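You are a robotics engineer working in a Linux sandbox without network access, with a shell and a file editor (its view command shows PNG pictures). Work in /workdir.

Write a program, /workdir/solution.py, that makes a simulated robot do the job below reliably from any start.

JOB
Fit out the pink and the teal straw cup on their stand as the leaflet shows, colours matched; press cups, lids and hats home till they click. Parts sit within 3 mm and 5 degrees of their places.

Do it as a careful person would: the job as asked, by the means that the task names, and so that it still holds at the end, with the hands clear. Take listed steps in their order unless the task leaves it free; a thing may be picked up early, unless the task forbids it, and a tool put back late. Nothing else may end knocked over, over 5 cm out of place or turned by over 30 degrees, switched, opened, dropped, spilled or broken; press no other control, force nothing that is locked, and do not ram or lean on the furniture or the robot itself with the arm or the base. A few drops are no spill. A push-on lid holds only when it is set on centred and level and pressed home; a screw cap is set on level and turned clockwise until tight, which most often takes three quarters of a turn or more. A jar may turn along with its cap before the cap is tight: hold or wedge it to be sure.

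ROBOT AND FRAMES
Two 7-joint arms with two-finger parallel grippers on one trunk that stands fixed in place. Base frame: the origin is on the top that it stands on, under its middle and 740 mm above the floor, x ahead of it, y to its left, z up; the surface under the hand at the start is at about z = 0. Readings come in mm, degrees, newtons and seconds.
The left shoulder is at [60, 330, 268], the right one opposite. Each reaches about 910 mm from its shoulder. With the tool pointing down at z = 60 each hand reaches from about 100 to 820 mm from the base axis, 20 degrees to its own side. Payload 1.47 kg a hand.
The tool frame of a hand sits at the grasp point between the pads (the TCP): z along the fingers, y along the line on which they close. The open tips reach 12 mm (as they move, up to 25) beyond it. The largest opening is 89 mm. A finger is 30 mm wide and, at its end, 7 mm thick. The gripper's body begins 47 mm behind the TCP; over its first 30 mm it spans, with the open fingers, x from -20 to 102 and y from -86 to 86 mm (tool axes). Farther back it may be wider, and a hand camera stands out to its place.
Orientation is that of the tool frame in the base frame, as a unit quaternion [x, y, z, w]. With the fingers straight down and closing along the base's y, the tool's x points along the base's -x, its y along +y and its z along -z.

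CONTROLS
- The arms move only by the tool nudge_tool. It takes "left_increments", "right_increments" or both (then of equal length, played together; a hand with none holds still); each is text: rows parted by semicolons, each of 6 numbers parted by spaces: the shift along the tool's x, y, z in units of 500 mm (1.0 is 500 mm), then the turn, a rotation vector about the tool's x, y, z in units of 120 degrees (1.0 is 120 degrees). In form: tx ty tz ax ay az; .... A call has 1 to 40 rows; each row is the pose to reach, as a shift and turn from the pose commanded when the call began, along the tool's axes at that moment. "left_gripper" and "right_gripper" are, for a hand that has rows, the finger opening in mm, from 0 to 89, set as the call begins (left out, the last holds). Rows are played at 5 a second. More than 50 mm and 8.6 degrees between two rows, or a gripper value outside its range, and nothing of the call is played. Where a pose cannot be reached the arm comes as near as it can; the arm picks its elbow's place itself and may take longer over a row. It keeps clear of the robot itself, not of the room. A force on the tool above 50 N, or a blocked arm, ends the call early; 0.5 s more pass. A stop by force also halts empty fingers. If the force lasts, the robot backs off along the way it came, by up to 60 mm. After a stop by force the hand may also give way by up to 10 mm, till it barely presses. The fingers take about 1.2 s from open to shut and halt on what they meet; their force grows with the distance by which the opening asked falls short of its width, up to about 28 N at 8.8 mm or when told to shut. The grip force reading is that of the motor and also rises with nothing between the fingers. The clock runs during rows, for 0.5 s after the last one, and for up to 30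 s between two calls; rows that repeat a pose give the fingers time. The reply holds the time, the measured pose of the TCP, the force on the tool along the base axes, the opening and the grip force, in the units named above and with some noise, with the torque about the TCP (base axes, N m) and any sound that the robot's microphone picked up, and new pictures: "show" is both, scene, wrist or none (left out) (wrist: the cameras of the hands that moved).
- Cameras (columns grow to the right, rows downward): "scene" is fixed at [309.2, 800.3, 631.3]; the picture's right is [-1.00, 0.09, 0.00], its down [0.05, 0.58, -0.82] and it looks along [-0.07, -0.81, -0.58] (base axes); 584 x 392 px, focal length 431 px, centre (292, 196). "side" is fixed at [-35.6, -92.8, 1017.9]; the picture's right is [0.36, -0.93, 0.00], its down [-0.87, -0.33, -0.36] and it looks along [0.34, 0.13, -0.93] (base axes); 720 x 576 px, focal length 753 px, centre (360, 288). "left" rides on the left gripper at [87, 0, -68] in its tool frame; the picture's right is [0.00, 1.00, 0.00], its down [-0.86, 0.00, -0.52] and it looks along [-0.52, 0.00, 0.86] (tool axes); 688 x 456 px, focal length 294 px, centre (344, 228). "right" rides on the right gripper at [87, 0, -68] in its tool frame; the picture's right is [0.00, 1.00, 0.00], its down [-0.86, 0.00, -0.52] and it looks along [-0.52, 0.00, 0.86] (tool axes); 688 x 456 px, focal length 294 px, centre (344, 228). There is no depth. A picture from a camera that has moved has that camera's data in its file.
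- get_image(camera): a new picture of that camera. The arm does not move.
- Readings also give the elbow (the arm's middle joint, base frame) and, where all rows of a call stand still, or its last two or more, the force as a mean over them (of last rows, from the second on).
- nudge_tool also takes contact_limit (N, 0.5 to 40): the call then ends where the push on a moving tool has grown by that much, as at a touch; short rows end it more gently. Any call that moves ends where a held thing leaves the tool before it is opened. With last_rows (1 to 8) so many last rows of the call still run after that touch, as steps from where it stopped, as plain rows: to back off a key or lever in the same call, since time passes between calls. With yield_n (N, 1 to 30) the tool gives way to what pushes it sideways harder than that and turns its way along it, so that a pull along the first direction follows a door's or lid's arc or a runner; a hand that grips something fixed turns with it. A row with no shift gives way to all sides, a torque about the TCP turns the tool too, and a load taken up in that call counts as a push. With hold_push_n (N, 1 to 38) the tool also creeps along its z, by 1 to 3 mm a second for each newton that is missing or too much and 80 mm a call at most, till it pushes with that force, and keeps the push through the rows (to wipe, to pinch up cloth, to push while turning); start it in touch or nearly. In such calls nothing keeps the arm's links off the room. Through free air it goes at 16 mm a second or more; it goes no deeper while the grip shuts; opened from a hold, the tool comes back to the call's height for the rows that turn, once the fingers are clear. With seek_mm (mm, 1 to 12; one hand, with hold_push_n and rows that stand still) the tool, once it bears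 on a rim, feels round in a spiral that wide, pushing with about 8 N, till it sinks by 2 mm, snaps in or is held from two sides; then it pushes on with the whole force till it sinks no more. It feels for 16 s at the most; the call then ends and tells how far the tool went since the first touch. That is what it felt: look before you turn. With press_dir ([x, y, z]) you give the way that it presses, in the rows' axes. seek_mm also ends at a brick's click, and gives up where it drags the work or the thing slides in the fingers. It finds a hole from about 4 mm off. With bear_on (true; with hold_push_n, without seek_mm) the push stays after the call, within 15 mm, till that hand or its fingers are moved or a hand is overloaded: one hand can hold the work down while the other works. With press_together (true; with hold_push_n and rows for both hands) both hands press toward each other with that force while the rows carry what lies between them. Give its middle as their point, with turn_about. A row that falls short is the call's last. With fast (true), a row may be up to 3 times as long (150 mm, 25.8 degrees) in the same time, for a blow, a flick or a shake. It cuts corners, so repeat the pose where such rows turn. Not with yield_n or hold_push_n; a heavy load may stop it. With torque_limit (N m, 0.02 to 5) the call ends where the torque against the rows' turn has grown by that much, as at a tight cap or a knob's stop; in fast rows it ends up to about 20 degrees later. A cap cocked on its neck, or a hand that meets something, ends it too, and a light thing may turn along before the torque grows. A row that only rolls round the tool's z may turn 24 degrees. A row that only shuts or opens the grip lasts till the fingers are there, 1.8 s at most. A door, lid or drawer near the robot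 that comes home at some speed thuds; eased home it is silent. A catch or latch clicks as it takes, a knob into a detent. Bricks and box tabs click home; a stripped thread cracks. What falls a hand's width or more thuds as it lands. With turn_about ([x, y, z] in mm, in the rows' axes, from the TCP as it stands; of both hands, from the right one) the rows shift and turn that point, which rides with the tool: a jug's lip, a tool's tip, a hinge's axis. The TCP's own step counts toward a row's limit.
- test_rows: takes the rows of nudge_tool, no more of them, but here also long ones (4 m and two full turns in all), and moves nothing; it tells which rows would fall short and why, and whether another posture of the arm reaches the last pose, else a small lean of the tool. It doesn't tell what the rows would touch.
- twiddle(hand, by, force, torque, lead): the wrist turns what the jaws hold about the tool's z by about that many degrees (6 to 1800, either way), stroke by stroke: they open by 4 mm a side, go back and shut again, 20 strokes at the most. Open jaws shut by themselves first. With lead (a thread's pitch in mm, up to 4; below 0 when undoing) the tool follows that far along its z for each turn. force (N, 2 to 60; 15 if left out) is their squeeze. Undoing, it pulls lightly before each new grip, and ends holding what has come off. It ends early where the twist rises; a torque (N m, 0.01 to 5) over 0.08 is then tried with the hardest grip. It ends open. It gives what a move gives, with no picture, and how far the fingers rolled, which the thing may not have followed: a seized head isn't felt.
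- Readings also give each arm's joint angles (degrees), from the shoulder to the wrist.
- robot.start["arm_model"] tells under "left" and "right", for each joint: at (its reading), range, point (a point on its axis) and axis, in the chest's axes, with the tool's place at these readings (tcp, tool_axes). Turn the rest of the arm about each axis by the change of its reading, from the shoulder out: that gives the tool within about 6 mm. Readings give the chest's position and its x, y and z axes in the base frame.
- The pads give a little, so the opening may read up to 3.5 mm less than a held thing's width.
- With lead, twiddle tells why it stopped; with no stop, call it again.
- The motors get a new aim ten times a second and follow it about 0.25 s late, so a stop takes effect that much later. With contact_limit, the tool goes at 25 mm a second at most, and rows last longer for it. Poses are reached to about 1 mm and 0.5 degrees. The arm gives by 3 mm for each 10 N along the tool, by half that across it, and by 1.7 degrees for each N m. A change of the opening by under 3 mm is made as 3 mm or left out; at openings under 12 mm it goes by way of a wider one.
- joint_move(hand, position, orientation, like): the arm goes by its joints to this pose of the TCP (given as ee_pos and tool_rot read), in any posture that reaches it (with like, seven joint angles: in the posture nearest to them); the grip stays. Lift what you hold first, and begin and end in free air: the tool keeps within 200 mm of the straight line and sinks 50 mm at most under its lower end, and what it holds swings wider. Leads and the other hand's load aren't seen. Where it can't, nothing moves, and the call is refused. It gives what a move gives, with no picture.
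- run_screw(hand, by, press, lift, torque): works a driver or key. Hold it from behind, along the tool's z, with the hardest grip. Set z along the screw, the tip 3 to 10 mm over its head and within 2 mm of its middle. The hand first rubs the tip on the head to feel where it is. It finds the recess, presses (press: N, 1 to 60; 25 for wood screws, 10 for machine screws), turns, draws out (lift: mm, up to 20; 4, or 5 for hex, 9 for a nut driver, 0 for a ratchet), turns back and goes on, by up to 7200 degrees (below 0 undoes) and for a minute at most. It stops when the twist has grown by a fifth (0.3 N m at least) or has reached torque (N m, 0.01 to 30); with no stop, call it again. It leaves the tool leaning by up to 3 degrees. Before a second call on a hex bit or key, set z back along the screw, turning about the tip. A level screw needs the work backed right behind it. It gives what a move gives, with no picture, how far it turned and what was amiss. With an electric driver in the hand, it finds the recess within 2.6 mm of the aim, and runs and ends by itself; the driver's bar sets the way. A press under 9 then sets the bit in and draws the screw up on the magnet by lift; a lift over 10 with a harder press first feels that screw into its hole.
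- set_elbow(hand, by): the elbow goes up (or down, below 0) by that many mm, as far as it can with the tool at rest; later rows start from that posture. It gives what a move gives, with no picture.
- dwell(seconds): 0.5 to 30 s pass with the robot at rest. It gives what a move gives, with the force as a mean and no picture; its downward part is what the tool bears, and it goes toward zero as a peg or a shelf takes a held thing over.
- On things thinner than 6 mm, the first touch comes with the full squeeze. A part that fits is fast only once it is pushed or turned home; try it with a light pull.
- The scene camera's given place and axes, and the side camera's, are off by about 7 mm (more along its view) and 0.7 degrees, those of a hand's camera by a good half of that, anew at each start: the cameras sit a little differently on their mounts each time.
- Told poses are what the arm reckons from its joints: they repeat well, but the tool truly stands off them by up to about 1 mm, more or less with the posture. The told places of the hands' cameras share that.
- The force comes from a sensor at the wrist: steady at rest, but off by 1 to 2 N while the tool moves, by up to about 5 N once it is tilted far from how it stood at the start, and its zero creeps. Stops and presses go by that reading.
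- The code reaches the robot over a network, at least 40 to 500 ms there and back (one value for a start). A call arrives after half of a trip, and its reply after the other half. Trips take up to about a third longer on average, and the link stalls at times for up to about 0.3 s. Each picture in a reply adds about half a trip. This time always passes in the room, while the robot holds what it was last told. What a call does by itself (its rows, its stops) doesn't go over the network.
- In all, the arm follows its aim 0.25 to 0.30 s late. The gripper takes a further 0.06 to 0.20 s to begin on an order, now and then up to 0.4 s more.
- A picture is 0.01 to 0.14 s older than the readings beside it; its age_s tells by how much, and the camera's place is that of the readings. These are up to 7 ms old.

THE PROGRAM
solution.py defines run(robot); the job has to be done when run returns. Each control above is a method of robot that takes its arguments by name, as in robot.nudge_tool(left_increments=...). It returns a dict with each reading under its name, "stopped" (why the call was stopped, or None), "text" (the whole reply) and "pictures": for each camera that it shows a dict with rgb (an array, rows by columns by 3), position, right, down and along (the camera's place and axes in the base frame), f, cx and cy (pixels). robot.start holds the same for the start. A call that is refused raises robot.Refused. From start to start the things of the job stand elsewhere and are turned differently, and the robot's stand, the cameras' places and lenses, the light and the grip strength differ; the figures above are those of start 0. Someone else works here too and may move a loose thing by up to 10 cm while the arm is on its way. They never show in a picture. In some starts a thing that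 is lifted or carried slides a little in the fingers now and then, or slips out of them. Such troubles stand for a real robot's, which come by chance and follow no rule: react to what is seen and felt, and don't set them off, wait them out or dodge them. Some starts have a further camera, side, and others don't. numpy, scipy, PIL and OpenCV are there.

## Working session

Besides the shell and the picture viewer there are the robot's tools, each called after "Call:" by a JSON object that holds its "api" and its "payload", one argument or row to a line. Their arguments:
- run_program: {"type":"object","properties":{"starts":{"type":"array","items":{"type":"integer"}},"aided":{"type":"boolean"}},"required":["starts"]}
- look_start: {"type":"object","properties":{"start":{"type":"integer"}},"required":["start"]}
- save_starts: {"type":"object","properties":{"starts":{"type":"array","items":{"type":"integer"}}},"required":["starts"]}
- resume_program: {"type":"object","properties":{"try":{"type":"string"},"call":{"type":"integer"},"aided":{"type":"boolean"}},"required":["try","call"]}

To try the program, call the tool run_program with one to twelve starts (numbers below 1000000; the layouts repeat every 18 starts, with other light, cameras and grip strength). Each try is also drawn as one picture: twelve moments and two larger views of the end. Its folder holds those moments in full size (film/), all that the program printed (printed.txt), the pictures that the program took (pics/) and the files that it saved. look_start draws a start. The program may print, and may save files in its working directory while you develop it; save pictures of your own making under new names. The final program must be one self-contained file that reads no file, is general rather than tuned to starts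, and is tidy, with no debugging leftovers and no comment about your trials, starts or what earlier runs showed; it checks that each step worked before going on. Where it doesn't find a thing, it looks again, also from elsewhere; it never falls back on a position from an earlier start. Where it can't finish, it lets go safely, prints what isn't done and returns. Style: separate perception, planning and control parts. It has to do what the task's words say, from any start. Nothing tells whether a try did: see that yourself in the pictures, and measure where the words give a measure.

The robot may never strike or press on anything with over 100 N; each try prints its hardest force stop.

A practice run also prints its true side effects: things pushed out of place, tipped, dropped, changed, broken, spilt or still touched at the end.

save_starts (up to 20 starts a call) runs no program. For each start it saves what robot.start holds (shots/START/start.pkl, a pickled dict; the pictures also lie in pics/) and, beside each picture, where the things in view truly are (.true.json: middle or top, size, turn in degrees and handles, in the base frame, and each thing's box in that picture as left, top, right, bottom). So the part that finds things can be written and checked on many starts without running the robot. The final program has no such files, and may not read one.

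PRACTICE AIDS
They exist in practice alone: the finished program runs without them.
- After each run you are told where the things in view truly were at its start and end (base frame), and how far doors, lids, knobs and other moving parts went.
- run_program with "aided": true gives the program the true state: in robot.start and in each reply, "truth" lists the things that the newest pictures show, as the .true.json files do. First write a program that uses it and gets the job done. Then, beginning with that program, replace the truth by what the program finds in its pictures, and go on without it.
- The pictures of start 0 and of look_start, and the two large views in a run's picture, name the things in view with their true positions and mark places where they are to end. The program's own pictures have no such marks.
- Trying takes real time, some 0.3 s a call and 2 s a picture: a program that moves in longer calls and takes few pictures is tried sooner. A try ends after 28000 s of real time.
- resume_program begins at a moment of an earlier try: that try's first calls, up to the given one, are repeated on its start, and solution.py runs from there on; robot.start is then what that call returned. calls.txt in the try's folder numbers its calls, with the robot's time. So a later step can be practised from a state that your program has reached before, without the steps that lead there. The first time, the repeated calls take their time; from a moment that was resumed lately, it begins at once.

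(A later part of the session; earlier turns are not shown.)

```bash
cd /workdir && wc -l src/*.py && cat src/45_search.py
```

```text
    18 src/00_head.py
   269 src/10_geometry.py
   129 src/20_parts.py
   150 src/25_robot.py
    52 src/30_world.py
   325 src/40_perception.py
   339 src/45_search.py
   131 src/47_tracking.py
   249 src/50_planning.py
   268 src/55_grasps.py
   140 src/60_control.py
   187 src/70_work.py
   406 src/80_job.py
  2663 total

# =====================================================================================
# Perception: finding things
# =====================================================================================

LEAST_SUPPORT = 0.28


def material_maps(view):
    """For each material, how surely each pixel shows it."""
    rgb = view.rgb
    light, pale = rgb.mean(2), rgb.min(2)
    tint = rgb @ TINT / (light + 15)
    neutral = ramp((rgb.max(2) - pale) / (light + 15), 0.32, 0.18)
    ground = cv2.morphologyEx(pale, cv2.MORPH_OPEN, np.ones((19, 19), np.uint8))
    return {PINK: ramp(tint, 0.12, 0.28), TEAL: ramp(tint, -0.1, -0.24),
            WHITE: neutral * ramp((pale - ground) / (ground + 20), 0.12, 0.3),
            WOOD: ramp((rgb[..., 0] - rgb[..., 2]) / (light + 15), 0.25, 0.42)
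            * ramp(np.abs(tint), 0.2, 0.1),
            STEEL: neutral * ramp(light / np.median(light), 0.75, 0.55)}


def covered(view, solids, grow=2):
    """The pixels that these solids, each given with its pose, cover."""
    mask = np.zeros(view.size[::-1], np.uint8)
    for solid, pose in solids:
        pixels, depth = view.project(apply(pose, solid.skin))
        for band in range(len(pixels) - 1):
            corners = pixels[band:band + 2][depth[band:band + 2] > 20]
            if len(corners) > 2:
                cv2.fillConvexPoly(mask, cv2.convexHull(np.round(corners).astype(np.int32)), 1)
    return cv2.dilate(mask, np.ones((2 * grow + 1,) * 2, np.uint8)) > 0


def robot_mask(view):
    mask = np.zeros(view.size[::-1], np.uint8)
    pixels, depth = view.project(view.screens[:, :3])
    radii = (view.screens[:, 3] + 2.5) * view.focal / depth
    for pixel, radius in zip(pixels[depth > 20], radii[depth > 20]):
        cv2.circle(mask, np.round(pixel).astype(int), int(radius * 1.15), 1, -1)
    return mask > 0


class Hull:
    """For cells of the room over the table, how well the views agree on a material there.
    What the known things cover in a picture counts neither for nor against."""

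    CELL = np.array([2.5, 2.5, 4.0])

    def __init__(self, views, known, low=(90, -640), high=(640, 680)):
        self.views, self.known = views, known
        self.low = np.array([*low, 2.0])
        self.counts = np.ceil((np.array([*high, 176.0]) - self.low) / self.CELL).astype(int)
        self.maps = [{material: image.astype(np.float16)
                      for material, image in material_maps(view).items()} for view in views]
        self.volumes = {}

    def volume(self, materials):
        """The agreement from 0 to 255, indexed by z, y and x."""
        if materials not in self.volumes:
            images = [self.evidence(view, maps, materials)
                      for view, maps in zip(self.views, self.maps)]
            self.volumes[materials] = np.zeros(self.counts[::-1], np.uint8)
            for level, sheet in enumerate(self.volumes[materials]):
                sums = sum(self.laid_out(*pair, level) for pair in zip(self.views, images))
                share, witnesses = sums[..., 0] / (sums[..., 1] + 1e-3), sums[..., 1]
                sheet[:] = 255 * share ** 2 * ramp(witnesses, -0.6, min(len(images), 2.5))
        return self.volumes[materials]

    def evidence(self, view, maps, materials):
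        """Two layers: where a view shows one of the materials, and where it could show one."""
        solids = [(solid, thing.pose) for thing in self.known for solid in thing.shape.solids
                  if not (thing.name == 'board' or thing.name == 'stand'
                          and solid.materials[0] == WHITE and materials != (WHITE,))]
        clear = ~(robot_mask(view) | covered(view, solids))
        shown = np.max([maps[each] for each in materials], 0)
        return np.dstack([shown * clear, clear]).astype(np.float32)

    def laid_out(self, view, image, level):
        camera = view.camera
        plane = np.array([X * self.CELL[0], Y * self.CELL[1],
                          self.low + Z * level * self.CELL[2] - camera[:3, 3]]).T
        lens = np.array([[view.focal, 0, view.centre[0]], [0, view.focal, view.centre[1]], Z])
        mapping = lens @ camera[:3, :3].T @ plane
        sheet = cv2.warpPerspective(image, mapping, self.counts[:2],
                                    flags=cv2.INTER_LINEAR | cv2.WARP_INVERSE_MAP)
        depth = mapping[2, 0] * np.arange(self.counts[0]) + mapping[2, 2]
        return sheet * (depth + mapping[2, 1] * np.arange(self.counts[1])[:, None] > 40)[..., None]

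    def match(self, template, pose, stride):
        """The best places for a template that stands at this pose over the origin: scores, poses."""
        steps = np.array([1, self.counts[0], self.counts[0] * self.counts[1]])
        cells = [np.round((apply(pose, points) - Z * self.low[2]) / self.CELL).astype(int)
                 for _, _, points in template]
        for part in cells:
            part[:, 2] = np.clip(part[:, 2], 0, self.counts[2] - 1)
        volume = self.volume(template[0][0])
        places = []
        for x, y, z in cells[0][:3]:
            rows, columns = np.nonzero(volume[z] > 25)
            places.append((columns - x) // stride * stride + (rows - y) // stride * stride * steps[1])
        places = np.unique(np.concatenate(places))
        scores = sum(weight / 255 * self.volume(materials).take(places[:, None] + part @ steps,
                                                                mode='clip').mean(1)
                     for (materials, weight, _), part in zip(template, cells))
        found = []
        spots = np.c_[places % steps[1], places // steps[1], 0 * places] * self.CELL + self.low * [1, 1, 0]
        while len(found) < 3 and len(places) and scores.max() > 0.08:
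            best = scores.argmax()
            found.append((scores[best], moved(pose, spots[best])))
            scores[np.linalg.norm(spots - spots[best], axis=1) < 15] = 0
        return found


@lru_cache(maxsize=None)
def template_of(kind, tilt, colour):
    """Sets of points in and beside a thing at rest: (materials, weight, points) for each."""
    shape, lean = kind.shape, turn(X, tilt)
    random = np.random.default_rng(0)
    near = shape.edges.point[random.integers(len(shape.edges.point), size=15000)]
    points = np.vstack([random.uniform(shape.low - 8, shape.high + 8, (15000, 3)),
                        near + random.normal(0, 3, near.shape)])
    points = points[np.sort(np.unique(np.floor(points / 1.5), axis=0, return_index=True)[1])]
    points = random.permutation(points)
    distances = shape.distance(points)
    inside, beside = points[distances < -0.3], points[(distances > 3) & (distances < 7)]
    shadow = cKDTree(apply(lean, points[distances < 0])[:, :2])
    standing = apply(lean, beside)
    beside = beside[(shadow.query(standing[:, :2])[0] > 3.5)
                    & (standing[:, 2] > np.median(apply(lean, inside)[:, 2]) - 3)][:60]
    made = shape.edges.materials[cKDTree(shape.edges.point).query(inside)[1], 0]
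    if kind.name == 'stand':
        within = points[(distances > 3) & (np.hypot(np.abs(points[:, 0]) - SEAT_OFFSETS[TEAL], points[:, 1]) < 26)
                        & (np.abs(points[:, 2] - 21) < 4)]
        return ([((each,), 0.5, inside[made == each][:40]) for each in (PINK, TEAL)]
                + [((PINK, TEAL), -1.0, within[:40])])
    if kind.name == 'board':
        rim = inside[(np.abs(inside[:, :2]).max(1) > 108) & (inside[:, 2] < BOARD_TOP)]
        outside = random.uniform(-140, 140, (600, 3)) * [1, 1, 0] + Z * BOARD_TOP
        return [((WOOD,), 1.0, rim[:70]),
                ((WOOD,), -1.0, outside[np.abs(outside).max(1) > 128][:70])]
    if kind.name == 'charm':
        return [((WHITE,), 1.0, inside[:60]), ((WHITE,), -0.7, beside)]
    if kind.name == 'cup' and tilt == 0:
        mouth = points[(np.hypot(*points.T[:2]) < 22) & (np.abs(points[:, 2] - 112) < 4)]
        around = points[(np.abs(np.hypot(*points.T[:2]) - 30) < 2) & (points[:, 2] > 108)]
        return [((colour,), 0.4, mouth[:30] * [0.5, 0.5, 1] - Z * random.uniform(25, 70, (30, 1))),
                ((STEEL, WHITE), 1.0, mouth[:50]), ((STEEL, WHITE), -0.7, around[:50])]
    if kind.name == 'cup':
        return [((colour,), 1.0, inside[inside[:, 2] < 95][:80] * [0.85, 0.85, 1]),
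                ((colour,), -0.7, beside), ((colour,), -0.3, inside[inside[:, 2] > 100][:20])]
    if kind.name == 'hat':
        return [((colour,), 0.6, inside[(made == PAINT) & (inside[:, 2] > 8)][:40]),
                ((colour, WHITE, STEEL), 0.5, inside[:50]), ((WHITE,), 0.6, inside[made == WHITE][:40]),
                ((colour, WHITE), -1.0, beside)]
    return [((colour,), 1.0, inside[made == PAINT][:70]), ((colour,), -1.0, beside)]


def rest_poses(kind, tilt, height):
    """The poses over the origin at which a thing rests with this tilt."""
    lean = turn(X, tilt)
    points = apply(lean, kind.shape.edges.point)
    middle = (points.min(0) + points.max(0)) / 2
    period = 360 if tilt % 180 else kind.period
    step = np.clip(np.degrees(5.0 / np.abs(points - middle)[:, :2].max()), 3, 20)
    count = max(1, int(np.ceil(period / step)))
    return (turn(Z, np.arange(count) * period / count)
            @ shift(-middle[0], -middle[1], height - points[:, 2].min()) @ lean)


def views_of(point, views, count):
    """The nearest views that show a point."""
    showing = [view for view in views if view.inside(view.project(point[None])[0], 10)[0]]
    return sorted(showing, key=lambda view: np.linalg.norm(view.camera[:3, 3] - point))[:count]


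def likely_poses(kind, colour, hull, tilt, height, count):
    """The poses at one kind of rest that agree best with the hull, unlike one another."""
    template = template_of(kind, tilt, colour)
    stride = 2 if kind.name in ('board', 'cup') else 1
    matches = sorted((match for pose in rest_poses(kind, tilt, height)
                      for match in hull.match(template, pose, stride)), key=lambda match: -match[0])
    chosen, middle = [], [kind.shape.middle]
    for score, pose in matches:
        alike = sum(np.linalg.norm(apply(other, middle) - apply(pose, middle)) < 15
                    and degrees_between(other[:3, 2], pose[:3, 2]) < 30 for other in chosen)
        if alike < (3 if kind.name == 'charm' else 1) and score > 0.5 * matches[0][0]:
            chosen.append(pose)
        if len(chosen) == count:
            break
    return chosen


def reversals(thing):
    """If a part lies on its side, the motion that turns its coloured body end for end."""
    edges = thing.shape.edges
    heights = edges.point[np.isin(edges.materials, (PAINT, GLITTER)).any(1), 2]
    if abs(thing.pose[2, 2]) > 0.2 or not len(heights):
        return []
    centre = apply(thing.pose, [Z * (heights.min() + heights.max()) / 2])[0]
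    return [shift(*centre) @ turn(Z, 180) @ shift(*-centre)]


def candidates(kind, colour, hull):
    """Things of a kind whose edges the pictures bear out: a list of (merit, thing)."""
    offers = []
    for tilt, height in kind.rests:
        for pose in likely_poses(kind, colour, hull, tilt, height, 9 if kind.name == 'charm' else 3):
            thing = Thing(kind.name, kind.shape, pose, colour)
            views = views_of(thing.middle, hull.views, 5)
            if not views:
                continue
            lean = 1 if (kind.name, tilt) == ('straw', 0) else 5
            found = fit_widely(belief(thing, 4, 2, lean, 10, pivot=kind.shape.middle),
                               reversals(thing), views, hull.known)
            if found.support > LEAST_SUPPORT and found.count > 25:
                upside_down = 0.85 if tilt == 180 else 1.0
                offers.append((upside_down * found.support * (found.count / len(views)) ** 0.3, thing))
    return offers


def recognise(wanted, hull):
    """Finds things, given as (name, colour), that might be taken for one another."""
    offers = [(merit, want, thing) for want in set(wanted)
              for merit, thing in candidates(KINDS[want[0]], want[1], hull)]
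    found, wanted = [], list(wanted)
    for _, want, thing in sorted(offers, key=lambda offer: -offer[0]):
        if want in wanted and not any(
                overlap(thing, other) for other in found + hull.known):
            found.append(thing)
            wanted.remove(want)
    return found


def overlap(first, second):
    """Whether two things run too far into each other for both to be where they seem."""
    depths = second.distance(apply(first.pose, first.shape.surface(4.0)))
    same_place = np.linalg.norm(first.middle - second.middle) < 14
    return np.mean(depths < -3) > 0.15 or same_place or (
        second.name not in ('board', 'stand') and np.mean(depths < 1.5) > 0.3)


def find_leaflet(views):
    """The leaflet is the leaning sheet whose outline has the pale side within."""
    pale = [np.where(robot_mask(view), np.nan, np.log(view.rgb.min(2) + 10)) for view in views]

    def brighter_within(poses, points, inward):
        steps = []
        for view, image in zip(views, pale):
            outside, inside = (cv2.remap(image, view.project(apply(poses, points + side * inward))[0]
                                         .astype(np.float32), None, cv2.INTER_LINEAR,
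                                         borderValue=np.nan) for side in (-4.0, 3.0))
            paper = inside > np.nanmedian(image) - 0.1
            steps.append(np.clip(inside - outside, -0.1, 0.2 * paper))
        return (np.nansum(steps, 0) / (np.isfinite(steps).sum(0) + 0.5)).sum(1)

    foot = np.linspace((0, -205, 0), (0, 205, 0), 24)
    sides = [np.linspace((10, y, 0), (290, y, 0), 16) for y in (-210, 210)]
    poses = np.array([shift(x, y) @ lean for lean in turn(Z, np.arange(-24, 25)) @ turn(Y, -LEAFLET_LEAN)
                      for x in range(390, 620, 3) for y in range(-300, 301, 100)])
    poses = poses[np.argsort(-brighter_within(poses, foot, X))[:60]]
    poses = np.vstack([poses @ shift(y=aside) for aside in range(-90, 91, 4)])
    scores = (brighter_within(poses, foot, X) + brighter_within(poses, sides[0], Y)
              + brighter_within(poses, sides[1], -Y))
    leaflet = Thing('leaflet', LEAFLET, poses[scores.argmax()])
    return leaflet if scores.max() > 2.5 else None


def calibrate_on_fingers(view):
    """Finds where a hand's camera sits from how it sees that hand's open fingers."""
    own = copy(view)
    own.screens = view.screens[:0]
    tips = Thing('fingers', OPEN_FINGER_TIPS, view.tool)
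    contour = contour_of(tips, own, [tips])
    offsets = np.array(list(product(np.arange(-12, 12.1, 1.2), np.arange(-12, 12.1, 1.2),
                                    range(-15, 22, 3))))
    points = apply(view.tool, contour.points) - (offsets @ view.camera[:3, :3].T)[:, None]
    pixels = view.project(points)[0].astype(np.float32)
    light = np.minimum(cv2.GaussianBlur(view.rgb.max(2), (0, 0), 1.5), 100)
    outside, inside = (cv2.remap(light, pixels + side * contour.across.astype(np.float32), None,
                                 cv2.INTER_LINEAR, borderMode=cv2.BORDER_REPLICATE)
                       for side in (-3, 3))
    view.lens.error = view.lens.error @ shift(*offsets[(outside - inside).mean(1).argmax()])
    held_fast = replace(belief(tips, 0.05, 0.1, 0.05, 0.05), views=[own])
    fit([held_fast], [], (), (5, 4, 3, 2, 2), [view.lens])
    return held_fast


def calibrate(things, views, finger_beliefs):
    """Fits the things and the lenses together. Stand and boards lie flat on the table."""
    beliefs = [belief(thing, 3, 1.5, 1 if thing.name == 'straw' else 4, 5) for thing in things]
    for each, thing in zip(beliefs, things):
        each.views = views_of(thing.middle, views, 8)
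        if thing.name in ('stand', 'board'):
            each.pose = shift(*thing.pose[:2, 3]) @ turn(Z, heading(thing.pose))
            each.firmness = belief(thing, 5, 0.4, 0.05, 3).firmness
    fit(beliefs + finger_beliefs, views, (), (7, 5, 3.5, 2.5, 1.5, 1.5),
        list(dict.fromkeys(view.lens for view in views)))


def seat_board(board, things):
    """Gives a board the model of its side, turned so that its straw and charm are on their holders."""
    def misfit(option):
        holders = apply(option.pose, [solid.centre for solid in option.shape.solids[2:]])
        return sum(min([60.0] + [np.linalg.norm((thing.middle - holder)[:2])
                                 for thing in things if thing.name == name])
                   for name, holder in zip(('straw', 'charm'), holders)) + abs(heading(option.pose)) / 20

    options = [Thing('board', shape, board.pose @ quarter, colour)
               for colour, shape in BOARDS.items() for quarter in turn(Z, np.arange(4) * 90)]
    return min(options, key=misfit)


def seat_straw(straw, boards):
    """A straw is hard to place from above; one that stands by a holder stands in it."""
    for board in boards:
        holder = board.pose @ shift(*board.shape.solids[2].centre[:2], BOARD_TOP)
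        if np.linalg.norm(straw.middle - apply(holder, [STRAW.middle])[0]) < 20:
            straw.pose = holder


SEARCH_ROUNDS = [('board',), ('cup', 'handles', 'boot', 'lid'), ('straw', 'hat', 'charm')]


def find_parts(wanted, views, known):
    """Looks for the wanted (name, colour) pairs, the large things first."""
    found = []
    for names in SEARCH_ROUNDS:
        in_round = [want for want in wanted if want[0] in names]
        if in_round:
            found += recognise(in_round, Hull(views, known + found))
    return found


def find_stand(views, known):
    """Each view is tried alone, since the lenses are not yet known well enough to pair them."""
    offers = [offer for view in views
              for offer in candidates(KINDS['stand'], None, Hull([view], known))]
    return max(offers, key=lambda offer: offer[0])[1] if offers else None
```

```bash
cd /workdir && cat src/80_job.py
```

```text
# =====================================================================================
# The job
# =====================================================================================

COLOURS = (PINK, TEAL)
WANTED = [('board', None)] * 2 + [(kind.name, None if kind.name == 'charm' else colour)
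                                  for kind in PARTS for colour in COLOURS]
TOURS = (   # Which hand looks down from over which point.
    [('left', 380, 330), ('right', 290, -20), ('right', 400, -140), ('right', 280, -220),
     ('right', 380, -300), ('left', 280, 430), ('left', 290, 220), ('left', 400, 100)],
    [('right', 420, 30), ('right', 230, -110), ('right', 340, -200), ('right', 250, -340),
     ('right', 430, -350), ('left', 230, 90), ('left', 420, 220), ('left', 240, 330),
     ('left', 400, 470)])
ATTEMPTS = 8
PRESS_FORCES = (26, 33, 38)
MOST_LEAN = 1.6   # Of a hat from the axis of its cup.


class Unfinished(Exception):
    """The job cannot be carried on."""


class Job:
    def __init__(self, robot):
        self.robot, self.world = robot, World()
        left, right = Arm(robot, 'left'), Arm(robot, 'right')
        self.left, self.right = Worker(self.world, left, right), Worker(self.world, right, left)
        self.workers = {'left': self.left, 'right': self.right}
        self.stand, self.stacks = None, {}
        self.tours = cycle(TOURS)

    def helper_of(self, worker):
        return self.right if worker is self.left else self.left

    def workers_near(self, point):
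        """The workers that may reach for a point, the nearer first."""
        workers = [self.left, self.right] if point[1] > 20 else [self.right, self.left]
        return workers if abs(point[1]) < 260 else workers[:1]

    def holder(self):
        return next((each for each in self.workers.values() if each.arm.load is not None), None)

    def loose(self):
        """The parts that are neither fitted nor held."""
        fitted = [thing for stack in self.stacks.values() for thing in stack.values()]
        return [thing for kind in PARTS for thing in self.world.named(kind.name)
                if thing not in fitted and thing.grip is None]

    # Finding things

    def tour(self, near=None):
        """Pictures from above: of the whole table, or of the part of it near a point."""
        stops = next(self.tours)
        if near is not None:
            nearest = sorted(stops, key=lambda stop: np.hypot(*(near[:2] - stop[1:])))[:5]
            stops = [stop for stop in stops if stop in nearest]
        views, holder = [], self.holder()
        for side, x, y in stops:
            worker = self.helper_of(holder) if holder else self.workers[side]
            try:
                worker.open_up()
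                if self.stand is not None or abs(worker.other.pose[1, 3] - y) < 260:
                    self.helper_of(worker).park()
                views.append(worker.look_down(x, y))
            except NoWay:
                continue
        return views

    def survey(self):
        """Finds the room, the lenses, the stand and the parts."""
        world, links = self.world, self.right.arm.link_spheres()
        world.right_wall = min(world.right_wall, (links[:, 1] - links[:, 3]).min() - 5)
        views = [worker.arm.view(self.robot.start['pictures'][side], worker.other)
                 for side, worker in self.workers.items()]
        fingers = [calibrate_on_fingers(view) for view in views]
        for _ in TOURS:
            views += self.tour()
            leaflet = find_leaflet(views)
            world.things = [leaflet] if leaflet else []
            central = sorted(views, key=lambda view: abs(view.camera[1, 3]))
            self.stand = find_stand(central[:3], world.things)
            if self.stand is not None:
                break
        else:
            raise Unfinished('the stand was not found')
        calibrate([self.stand], views, fingers)
        world.things.append(self.stand)
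        self.stacks = {colour: {'stand': self.stand} for colour in COLOURS}
        found = self.search(views)
        calibrate([self.stand] + found, views, fingers)
        for thing in found + self.search(views):
            steady(thing)
        for _ in TOURS:
            if self.missing():
                self.review()
        world.right_wall = min([world.right_wall]
                               + [board.pose[1, 3] - 300 for board in world.named('board')])
        world.safe_height = 125.0

    def missing(self):
        wanted = list(WANTED)
        for thing in self.world.things:
            for want in ((thing.name, thing.colour), (thing.name, None)):
                if want in wanted:
                    wanted.remove(want)
                    break
        return wanted

    def search(self, views):
        """Looks in the views for all that the world lacks; what it finds."""
        wanted = self.missing()
        found = find_parts(wanted, views, self.world.things)
        found = [seat_board(thing, found + self.loose()) if thing.name == 'board' else thing
                 for thing in found]
        self.world.things += found
        for thing in found:
            if thing.name == 'straw':
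                seat_straw(thing, self.world.named('board'))
        note('search', wanted if len(wanted) < 5 else len(wanted), *(found if len(found) < 5 else [len(found)]))  #DEV
        return found

    def review(self, near=None):
        """Looks the table over and finds again what is no longer where it was."""
        views, things = self.tour(near), self.world.things
        if still_there(self.stand, views, things) is False:
            self.follow_stand(views)
        for part in self.loose():
            if still_there(part, views, things) is False:
                things.remove(part)
        for thing in self.search(views):
            steady(thing)

    def follow_stand(self, views):
        carried_along = {thing for stack in self.stacks.values() for thing in stack.values()}
        found = find_stand(views, [each for each in self.world.things if each not in carried_along])
        if found is not None:
            still_there(found, views, [])
            motion = found.pose @ inverse(self.stand.pose)
            for thing in carried_along:
                thing.pose = motion @ thing.pose

    def part_for(self, kind, colour):
        """The loose part for a step; of two alike, the one on that colour's side."""
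        for _ in range(2 * len(TOURS)):
            parts = [part for part in self.loose()
                     if part.name == kind.name and part.colour in (colour, None)]
            if parts:
                return min(parts, key=lambda part: part.pose[1, 3] * (1 if colour == PINK else -1))
            self.review()
        raise Unfinished(f'the {kind.name} was not found')

    # Taking a part

    def plan_take(self, part, kind, colour, shunned):
        """Which arm takes the part and how, and whether it can bring it straight to its place.
        If not, the part is first put down anew: in a better pose, or at least on a freer spot."""
        if not kind.period:
            part.pose = level_y(part.pose)
        workers = self.workers_near(part.middle)
        places = turns_of(kind, place_of(kind, colour, self.stacks[colour]))
        options = [(worker, places, kind.entry, kind.pinches) for worker in workers]
        options += [(worker, goals, 0, kind.pinches) for worker in workers
                    for goals in resting_places(self.world, part, worker.arm.side)]
        options += [(worker, as_it_lies(self.world, part, worker.arm.side), 0,
                     makeshift_pinches(part)) for worker in workers]
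        plans = []
        for worker, goals, entry, pinches in options:
            self.helper_of(worker).park()
            grasp = best_grasp([GraspPlanner(worker.planner, part, pinch, goals, entry)
                                for pinch in pinches], shunned)
            if grasp is not None:
                plans.append((worker, grasp, goals is places))
                if grasp.cost < RISKY - 4 * len(shunned):
                    break
        if not plans:
            raise NoWay(f'no way to take the {kind.name}')
        return min(plans, key=lambda plan: plan[1].cost)

    def take(self, kind, colour, shunned):
        """Takes the part for a step; whether it is held so that it can be fitted."""
        part = self.part_for(kind, colour)
        worker, grasp, direct = self.plan_take(part, kind, colour, shunned)
        note_grasp(part, grasp, direct)  #DEV
        planned = part.pose
        shunned.append(grasp)
        worker.open_up(grasp.opening)
        worker.travel([grasp.way])
        views = [worker.look()]
        self.check_round(part, views)
        worker.descend(grasp.way)
        views.append(worker.look())
        verdicts = {still_there(part, each, self.world.things) for each in (views[1:], views)}
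        if False in verdicts or True not in verdicts:
            self.review(part.middle)
            raise Mishap(f'the {part.name} is not seen where it was')
        steady(part)
        change = twist_between(planned @ grasp.hold, part.pose @ grasp.hold)
        if np.linalg.norm(change[:3]) > 5 or np.linalg.norm(change[3:]) > np.radians(8):
            shunned.pop()
            raise Mishap(f'the {part.name} has moved')
        worker.seize(part, grasp)
        shunned.clear()
        return direct

    def check_round(self, part, views):
        """Makes sure that the things near a part are still where the plan has them."""
        for thing in [self.stand] + self.loose():
            if (np.linalg.norm(thing.middle - part.middle) < 220
                    and still_there(thing, views, self.world.things, 0.17) is False):
                self.review(thing.middle)
                raise Mishap(f'the {thing.name} is not where it was')

    def put_down(self, worker):
        """Puts the held part down where it can be taken again."""
        part = worker.arm.load
        self.helper_of(worker).park()
        worker.rise()
        follow_slide(part, worker.arm.pose, worker.pinch, [worker.look()], self.world.things)
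        way = worker.travel(worker.ways_to_rest())
        worker.descend(way)
        worker.check_load()
        rest = moved(way.tool @ part.grip, -Z * HOVER)
        worker.arm.feel(moved(way.tool, -Z * (HOVER + 6)), TOUCH, 3)
        worker.let_go()
        part.pose = rest

    # Fitting it

    def deliver(self, worker, kind, colour):
        """Brings the held part to its place, fits it and lets go."""
        arm, part, stack = worker.arm, worker.arm.load, self.stacks[colour]
        self.helper_of(worker).park()
        goals = turns_of(kind, place_of(kind, colour, stack))
        way = worker.travel(worker.deliveries(goals, kind.entry))
        worker.check_load()
        view, grip = worker.look(), part.grip
        follow_slide(part, arm.pose, worker.pinch, [view], self.world.things)
        if still_there(replace(self.stand), [view], [each for each in self.world.things
                                                     if each is not self.stand], 0.17) is False:
            self.review(self.stand.middle)
            raise Mishap('the stand is not where it was')
        slid = (way.tool @ grip - way.tool @ part.grip)[2, 3]
        worker.descend(replace(way, tool=moved(way.tool, Z * max(slid, 0))))
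        watchers = self.post_watch(worker, kind, colour)
        arm.clicked = False
        for last_try in (False, True):
            goal = self.line_up(watchers, kind, colour)
            if worker.insert(kind, goal, last_try):
                break
        else:
            raise Mishap(f'the {kind.name} does not go in')
        worker.let_go()
        part.pose = goal
        self.check_fitted(part, colour, [each.look() for each in watchers], arm.clicked)
        stack[kind.name] = part
        square_up(stack)
        return arm.clicked

    def post_watch(self, worker, kind, colour):
        """Sends the free hand to look at a fit from the side; the workers that see it then."""
        stack, helper, arm = self.stacks[colour], self.helper_of(worker), worker.arm
        mouth = apply(place_of(kind, colour, stack), [Z * (kind.entry + 5)])[0]
        depth = 0 if arm.load is None else kind.entry + HOVER
        arm.stroke = np.linspace(-depth, max((worker.high_pose() - arm.aim)[2, 3], 50 - depth), 5)
        try:
            helper.open_up()
            helper.go(helper.planner.sidelong(mouth, (arm.pose @ CAMERA_MOUNT)[:3, 3],
                                              tuple(stack.values())))
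            return [worker, helper]
        except NoWay:
            return [worker]
        finally:
            arm.stroke = (0,)

    def line_up(self, watchers, kind, colour):
        """Sees the held part and its mate together and brings it over its goal; that goal."""
        worker, stack = watchers[0], self.stacks[colour]
        arm, part = worker.arm, worker.arm.load
        for _ in range(3):
            views = [each.look() for each in watchers]
            worker.check_load()
            if not see_together(part, arm.pose, worker.pinch, stack, views, self.world.things):
                raise Mishap(f'the {kind.name} and its place are not as expected')
            goal = nearest_turn(kind, place_of(kind, colour, stack), part.pose)
            error = twist_between(part.pose, goal @ shift(z=kind.entry + HOVER))
            if np.linalg.norm(error[:2]) < 4 and np.linalg.norm(error[3:]) < np.radians(3):
                break
            arm.glide(worker.tool_for(goal, kind.entry + HOVER), 8)
        return goal

    def check_fitted(self, part, colour, views, clicked):
        """Raises a Mishap unless the views show the part at its place. One that has clicked
        only has to be seen there."""
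        kind, stack = KINDS[part.name], self.stacks[colour]
        follow_stack(stack, views, self.world.things)
        part.pose = place = nearest_turn(kind, place_of(kind, colour, stack), part.pose)
        found = find_fitted(part, views, self.world.things)
        mouth = shift(*STRAW_PIVOT * (kind.name == 'straw'))
        error = twist_between(place @ mouth, part.pose @ mouth)
        note('result', part, _true(part), 'off', _tw(place @ mouth, part.pose @ mouth), found)  #DEV
        if found.refutes(0.15 if clicked else 0.28):
            raise Mishap(f'the {kind.name} is not seen at its place')
        if not clicked and (np.linalg.norm(error[:2]) > 3 or error[2] > 4
                            or np.degrees(np.abs(error[3:]).max()) > 4):
            raise Mishap(f'the {kind.name} does not sit right')

    def press_home(self, kind, colour, force, turns=range(0, 360, 15)):
        """Presses a fitted part from above, with the nearest hand that can; that worker."""
        stack = self.stacks[colour]
        place = upright_place(kind, stack)
        for worker in sorted(self.workers.values(), key=lambda each: each.parked):
            self.helper_of(worker).park()
            try:
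                worker.poise(kind, place, np.array(turns))
            except NoWay:
                continue
            follow_stack(stack, [worker.look()], self.world.things)
            worker.arm.clicked = False
            worker.press(kind, upright_place(kind, stack), force)
            return worker
        raise NoWay(f'no way to press the {kind.name}')

    def straighten(self, colour):
        """Stands a leaning straw up. A pinch on its hat, from the side that it leans to,
        brings both onto the cup's axis."""
        stack, hat = self.stacks[colour], KINDS['hat']
        for _ in range(3):
            x, y, _ = stack['hat'].middle - stack['lid'].middle
            note('lean', round(x, 1), round(y, 1), _true(stack['hat']), _true(stack['lid']))  #DEV
            if np.hypot(x, y) < MOST_LEAN:
                return
            turns = np.degrees(np.arctan2(y, x)) + np.array([90, 270, 78, 102, 258, 282])
            worker = self.press_home(hat, colour, 0, turns)
            views = [each.look() for each in self.post_watch(worker, hat, colour)]
            follow_stack(stack, views, self.world.things)
            stack['hat'].pose = upright_place(hat, stack)
            find_fitted(stack['hat'], views, self.world.things)

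    # The steps

    def step(self, kind, colour):
        """Fits one part, looking and trying again after a mishap."""
        stack, shunned, forces = self.stacks[colour], [], list(PRESS_FORCES)
        home, failed_deliveries, reason = not kind.purchase, 0, 'too many tries'
        for _ in range(ATTEMPTS):
            try:
                if kind.name not in stack:
                    if self.holder() is None:
                        failed_deliveries = 0 if self.take(kind, colour, shunned) else 2
                    if failed_deliveries >= 2:
                        self.put_down(self.holder())
                        continue
                    failed_deliveries += 1
                    home |= self.deliver(self.holder(), kind, colour)
                while not home and forces:
                    home = self.press_home(kind, colour, forces[0]).arm.clicked
                    forces.pop(0)
                if not home:
                    print(f'No click was heard from the {COLOUR_NAMES[colour]} {kind.name}.')
                if kind.name == 'hat':
                    self.straighten(colour)
                return
            except (Mishap, NoWay) as trouble:
                note('TROUBLE', repr(trouble))  #DEV
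                reason = trouble
                self.recover()
        raise Unfinished(reason)

    def recover(self):
        """Takes note of a part that has left the fingers."""
        worker = self.holder()
        if worker is not None:
            worker.arm.wait()
            if not worker.holds():
                self.world.things.remove(worker.arm.load)
                worker.arm.load = None

    def clear_away(self):
        """Puts down what is held and takes the hands away from the work."""
        for worker in sorted(self.workers.values(), key=lambda each: each.arm.load is None):
            try:
                if worker.arm.load is not None:
                    self.put_down(worker)
                worker.park()
            except (Mishap, NoWay) as trouble:
                print(f'While clearing away: {trouble}.')

    def work(self):
        steps = list(product(PARTS, COLOURS))
        try:
            self.survey()
            while steps:
                self.step(*steps[0])
                steps.pop(0)
        except (Unfinished, Mishap, NoWay) as trouble:
            left = ', '.join(f'{COLOUR_NAMES[colour]} {kind.name}' for kind, colour in steps)
            print(f'Stopped: {trouble}. Not done: {left}.')
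        self.clear_away()


def run(robot):
    robot = Recorder(robot)  #DEV
    if guarded(Job(robot).work): return  #DEV
    Job(robot).work()
```

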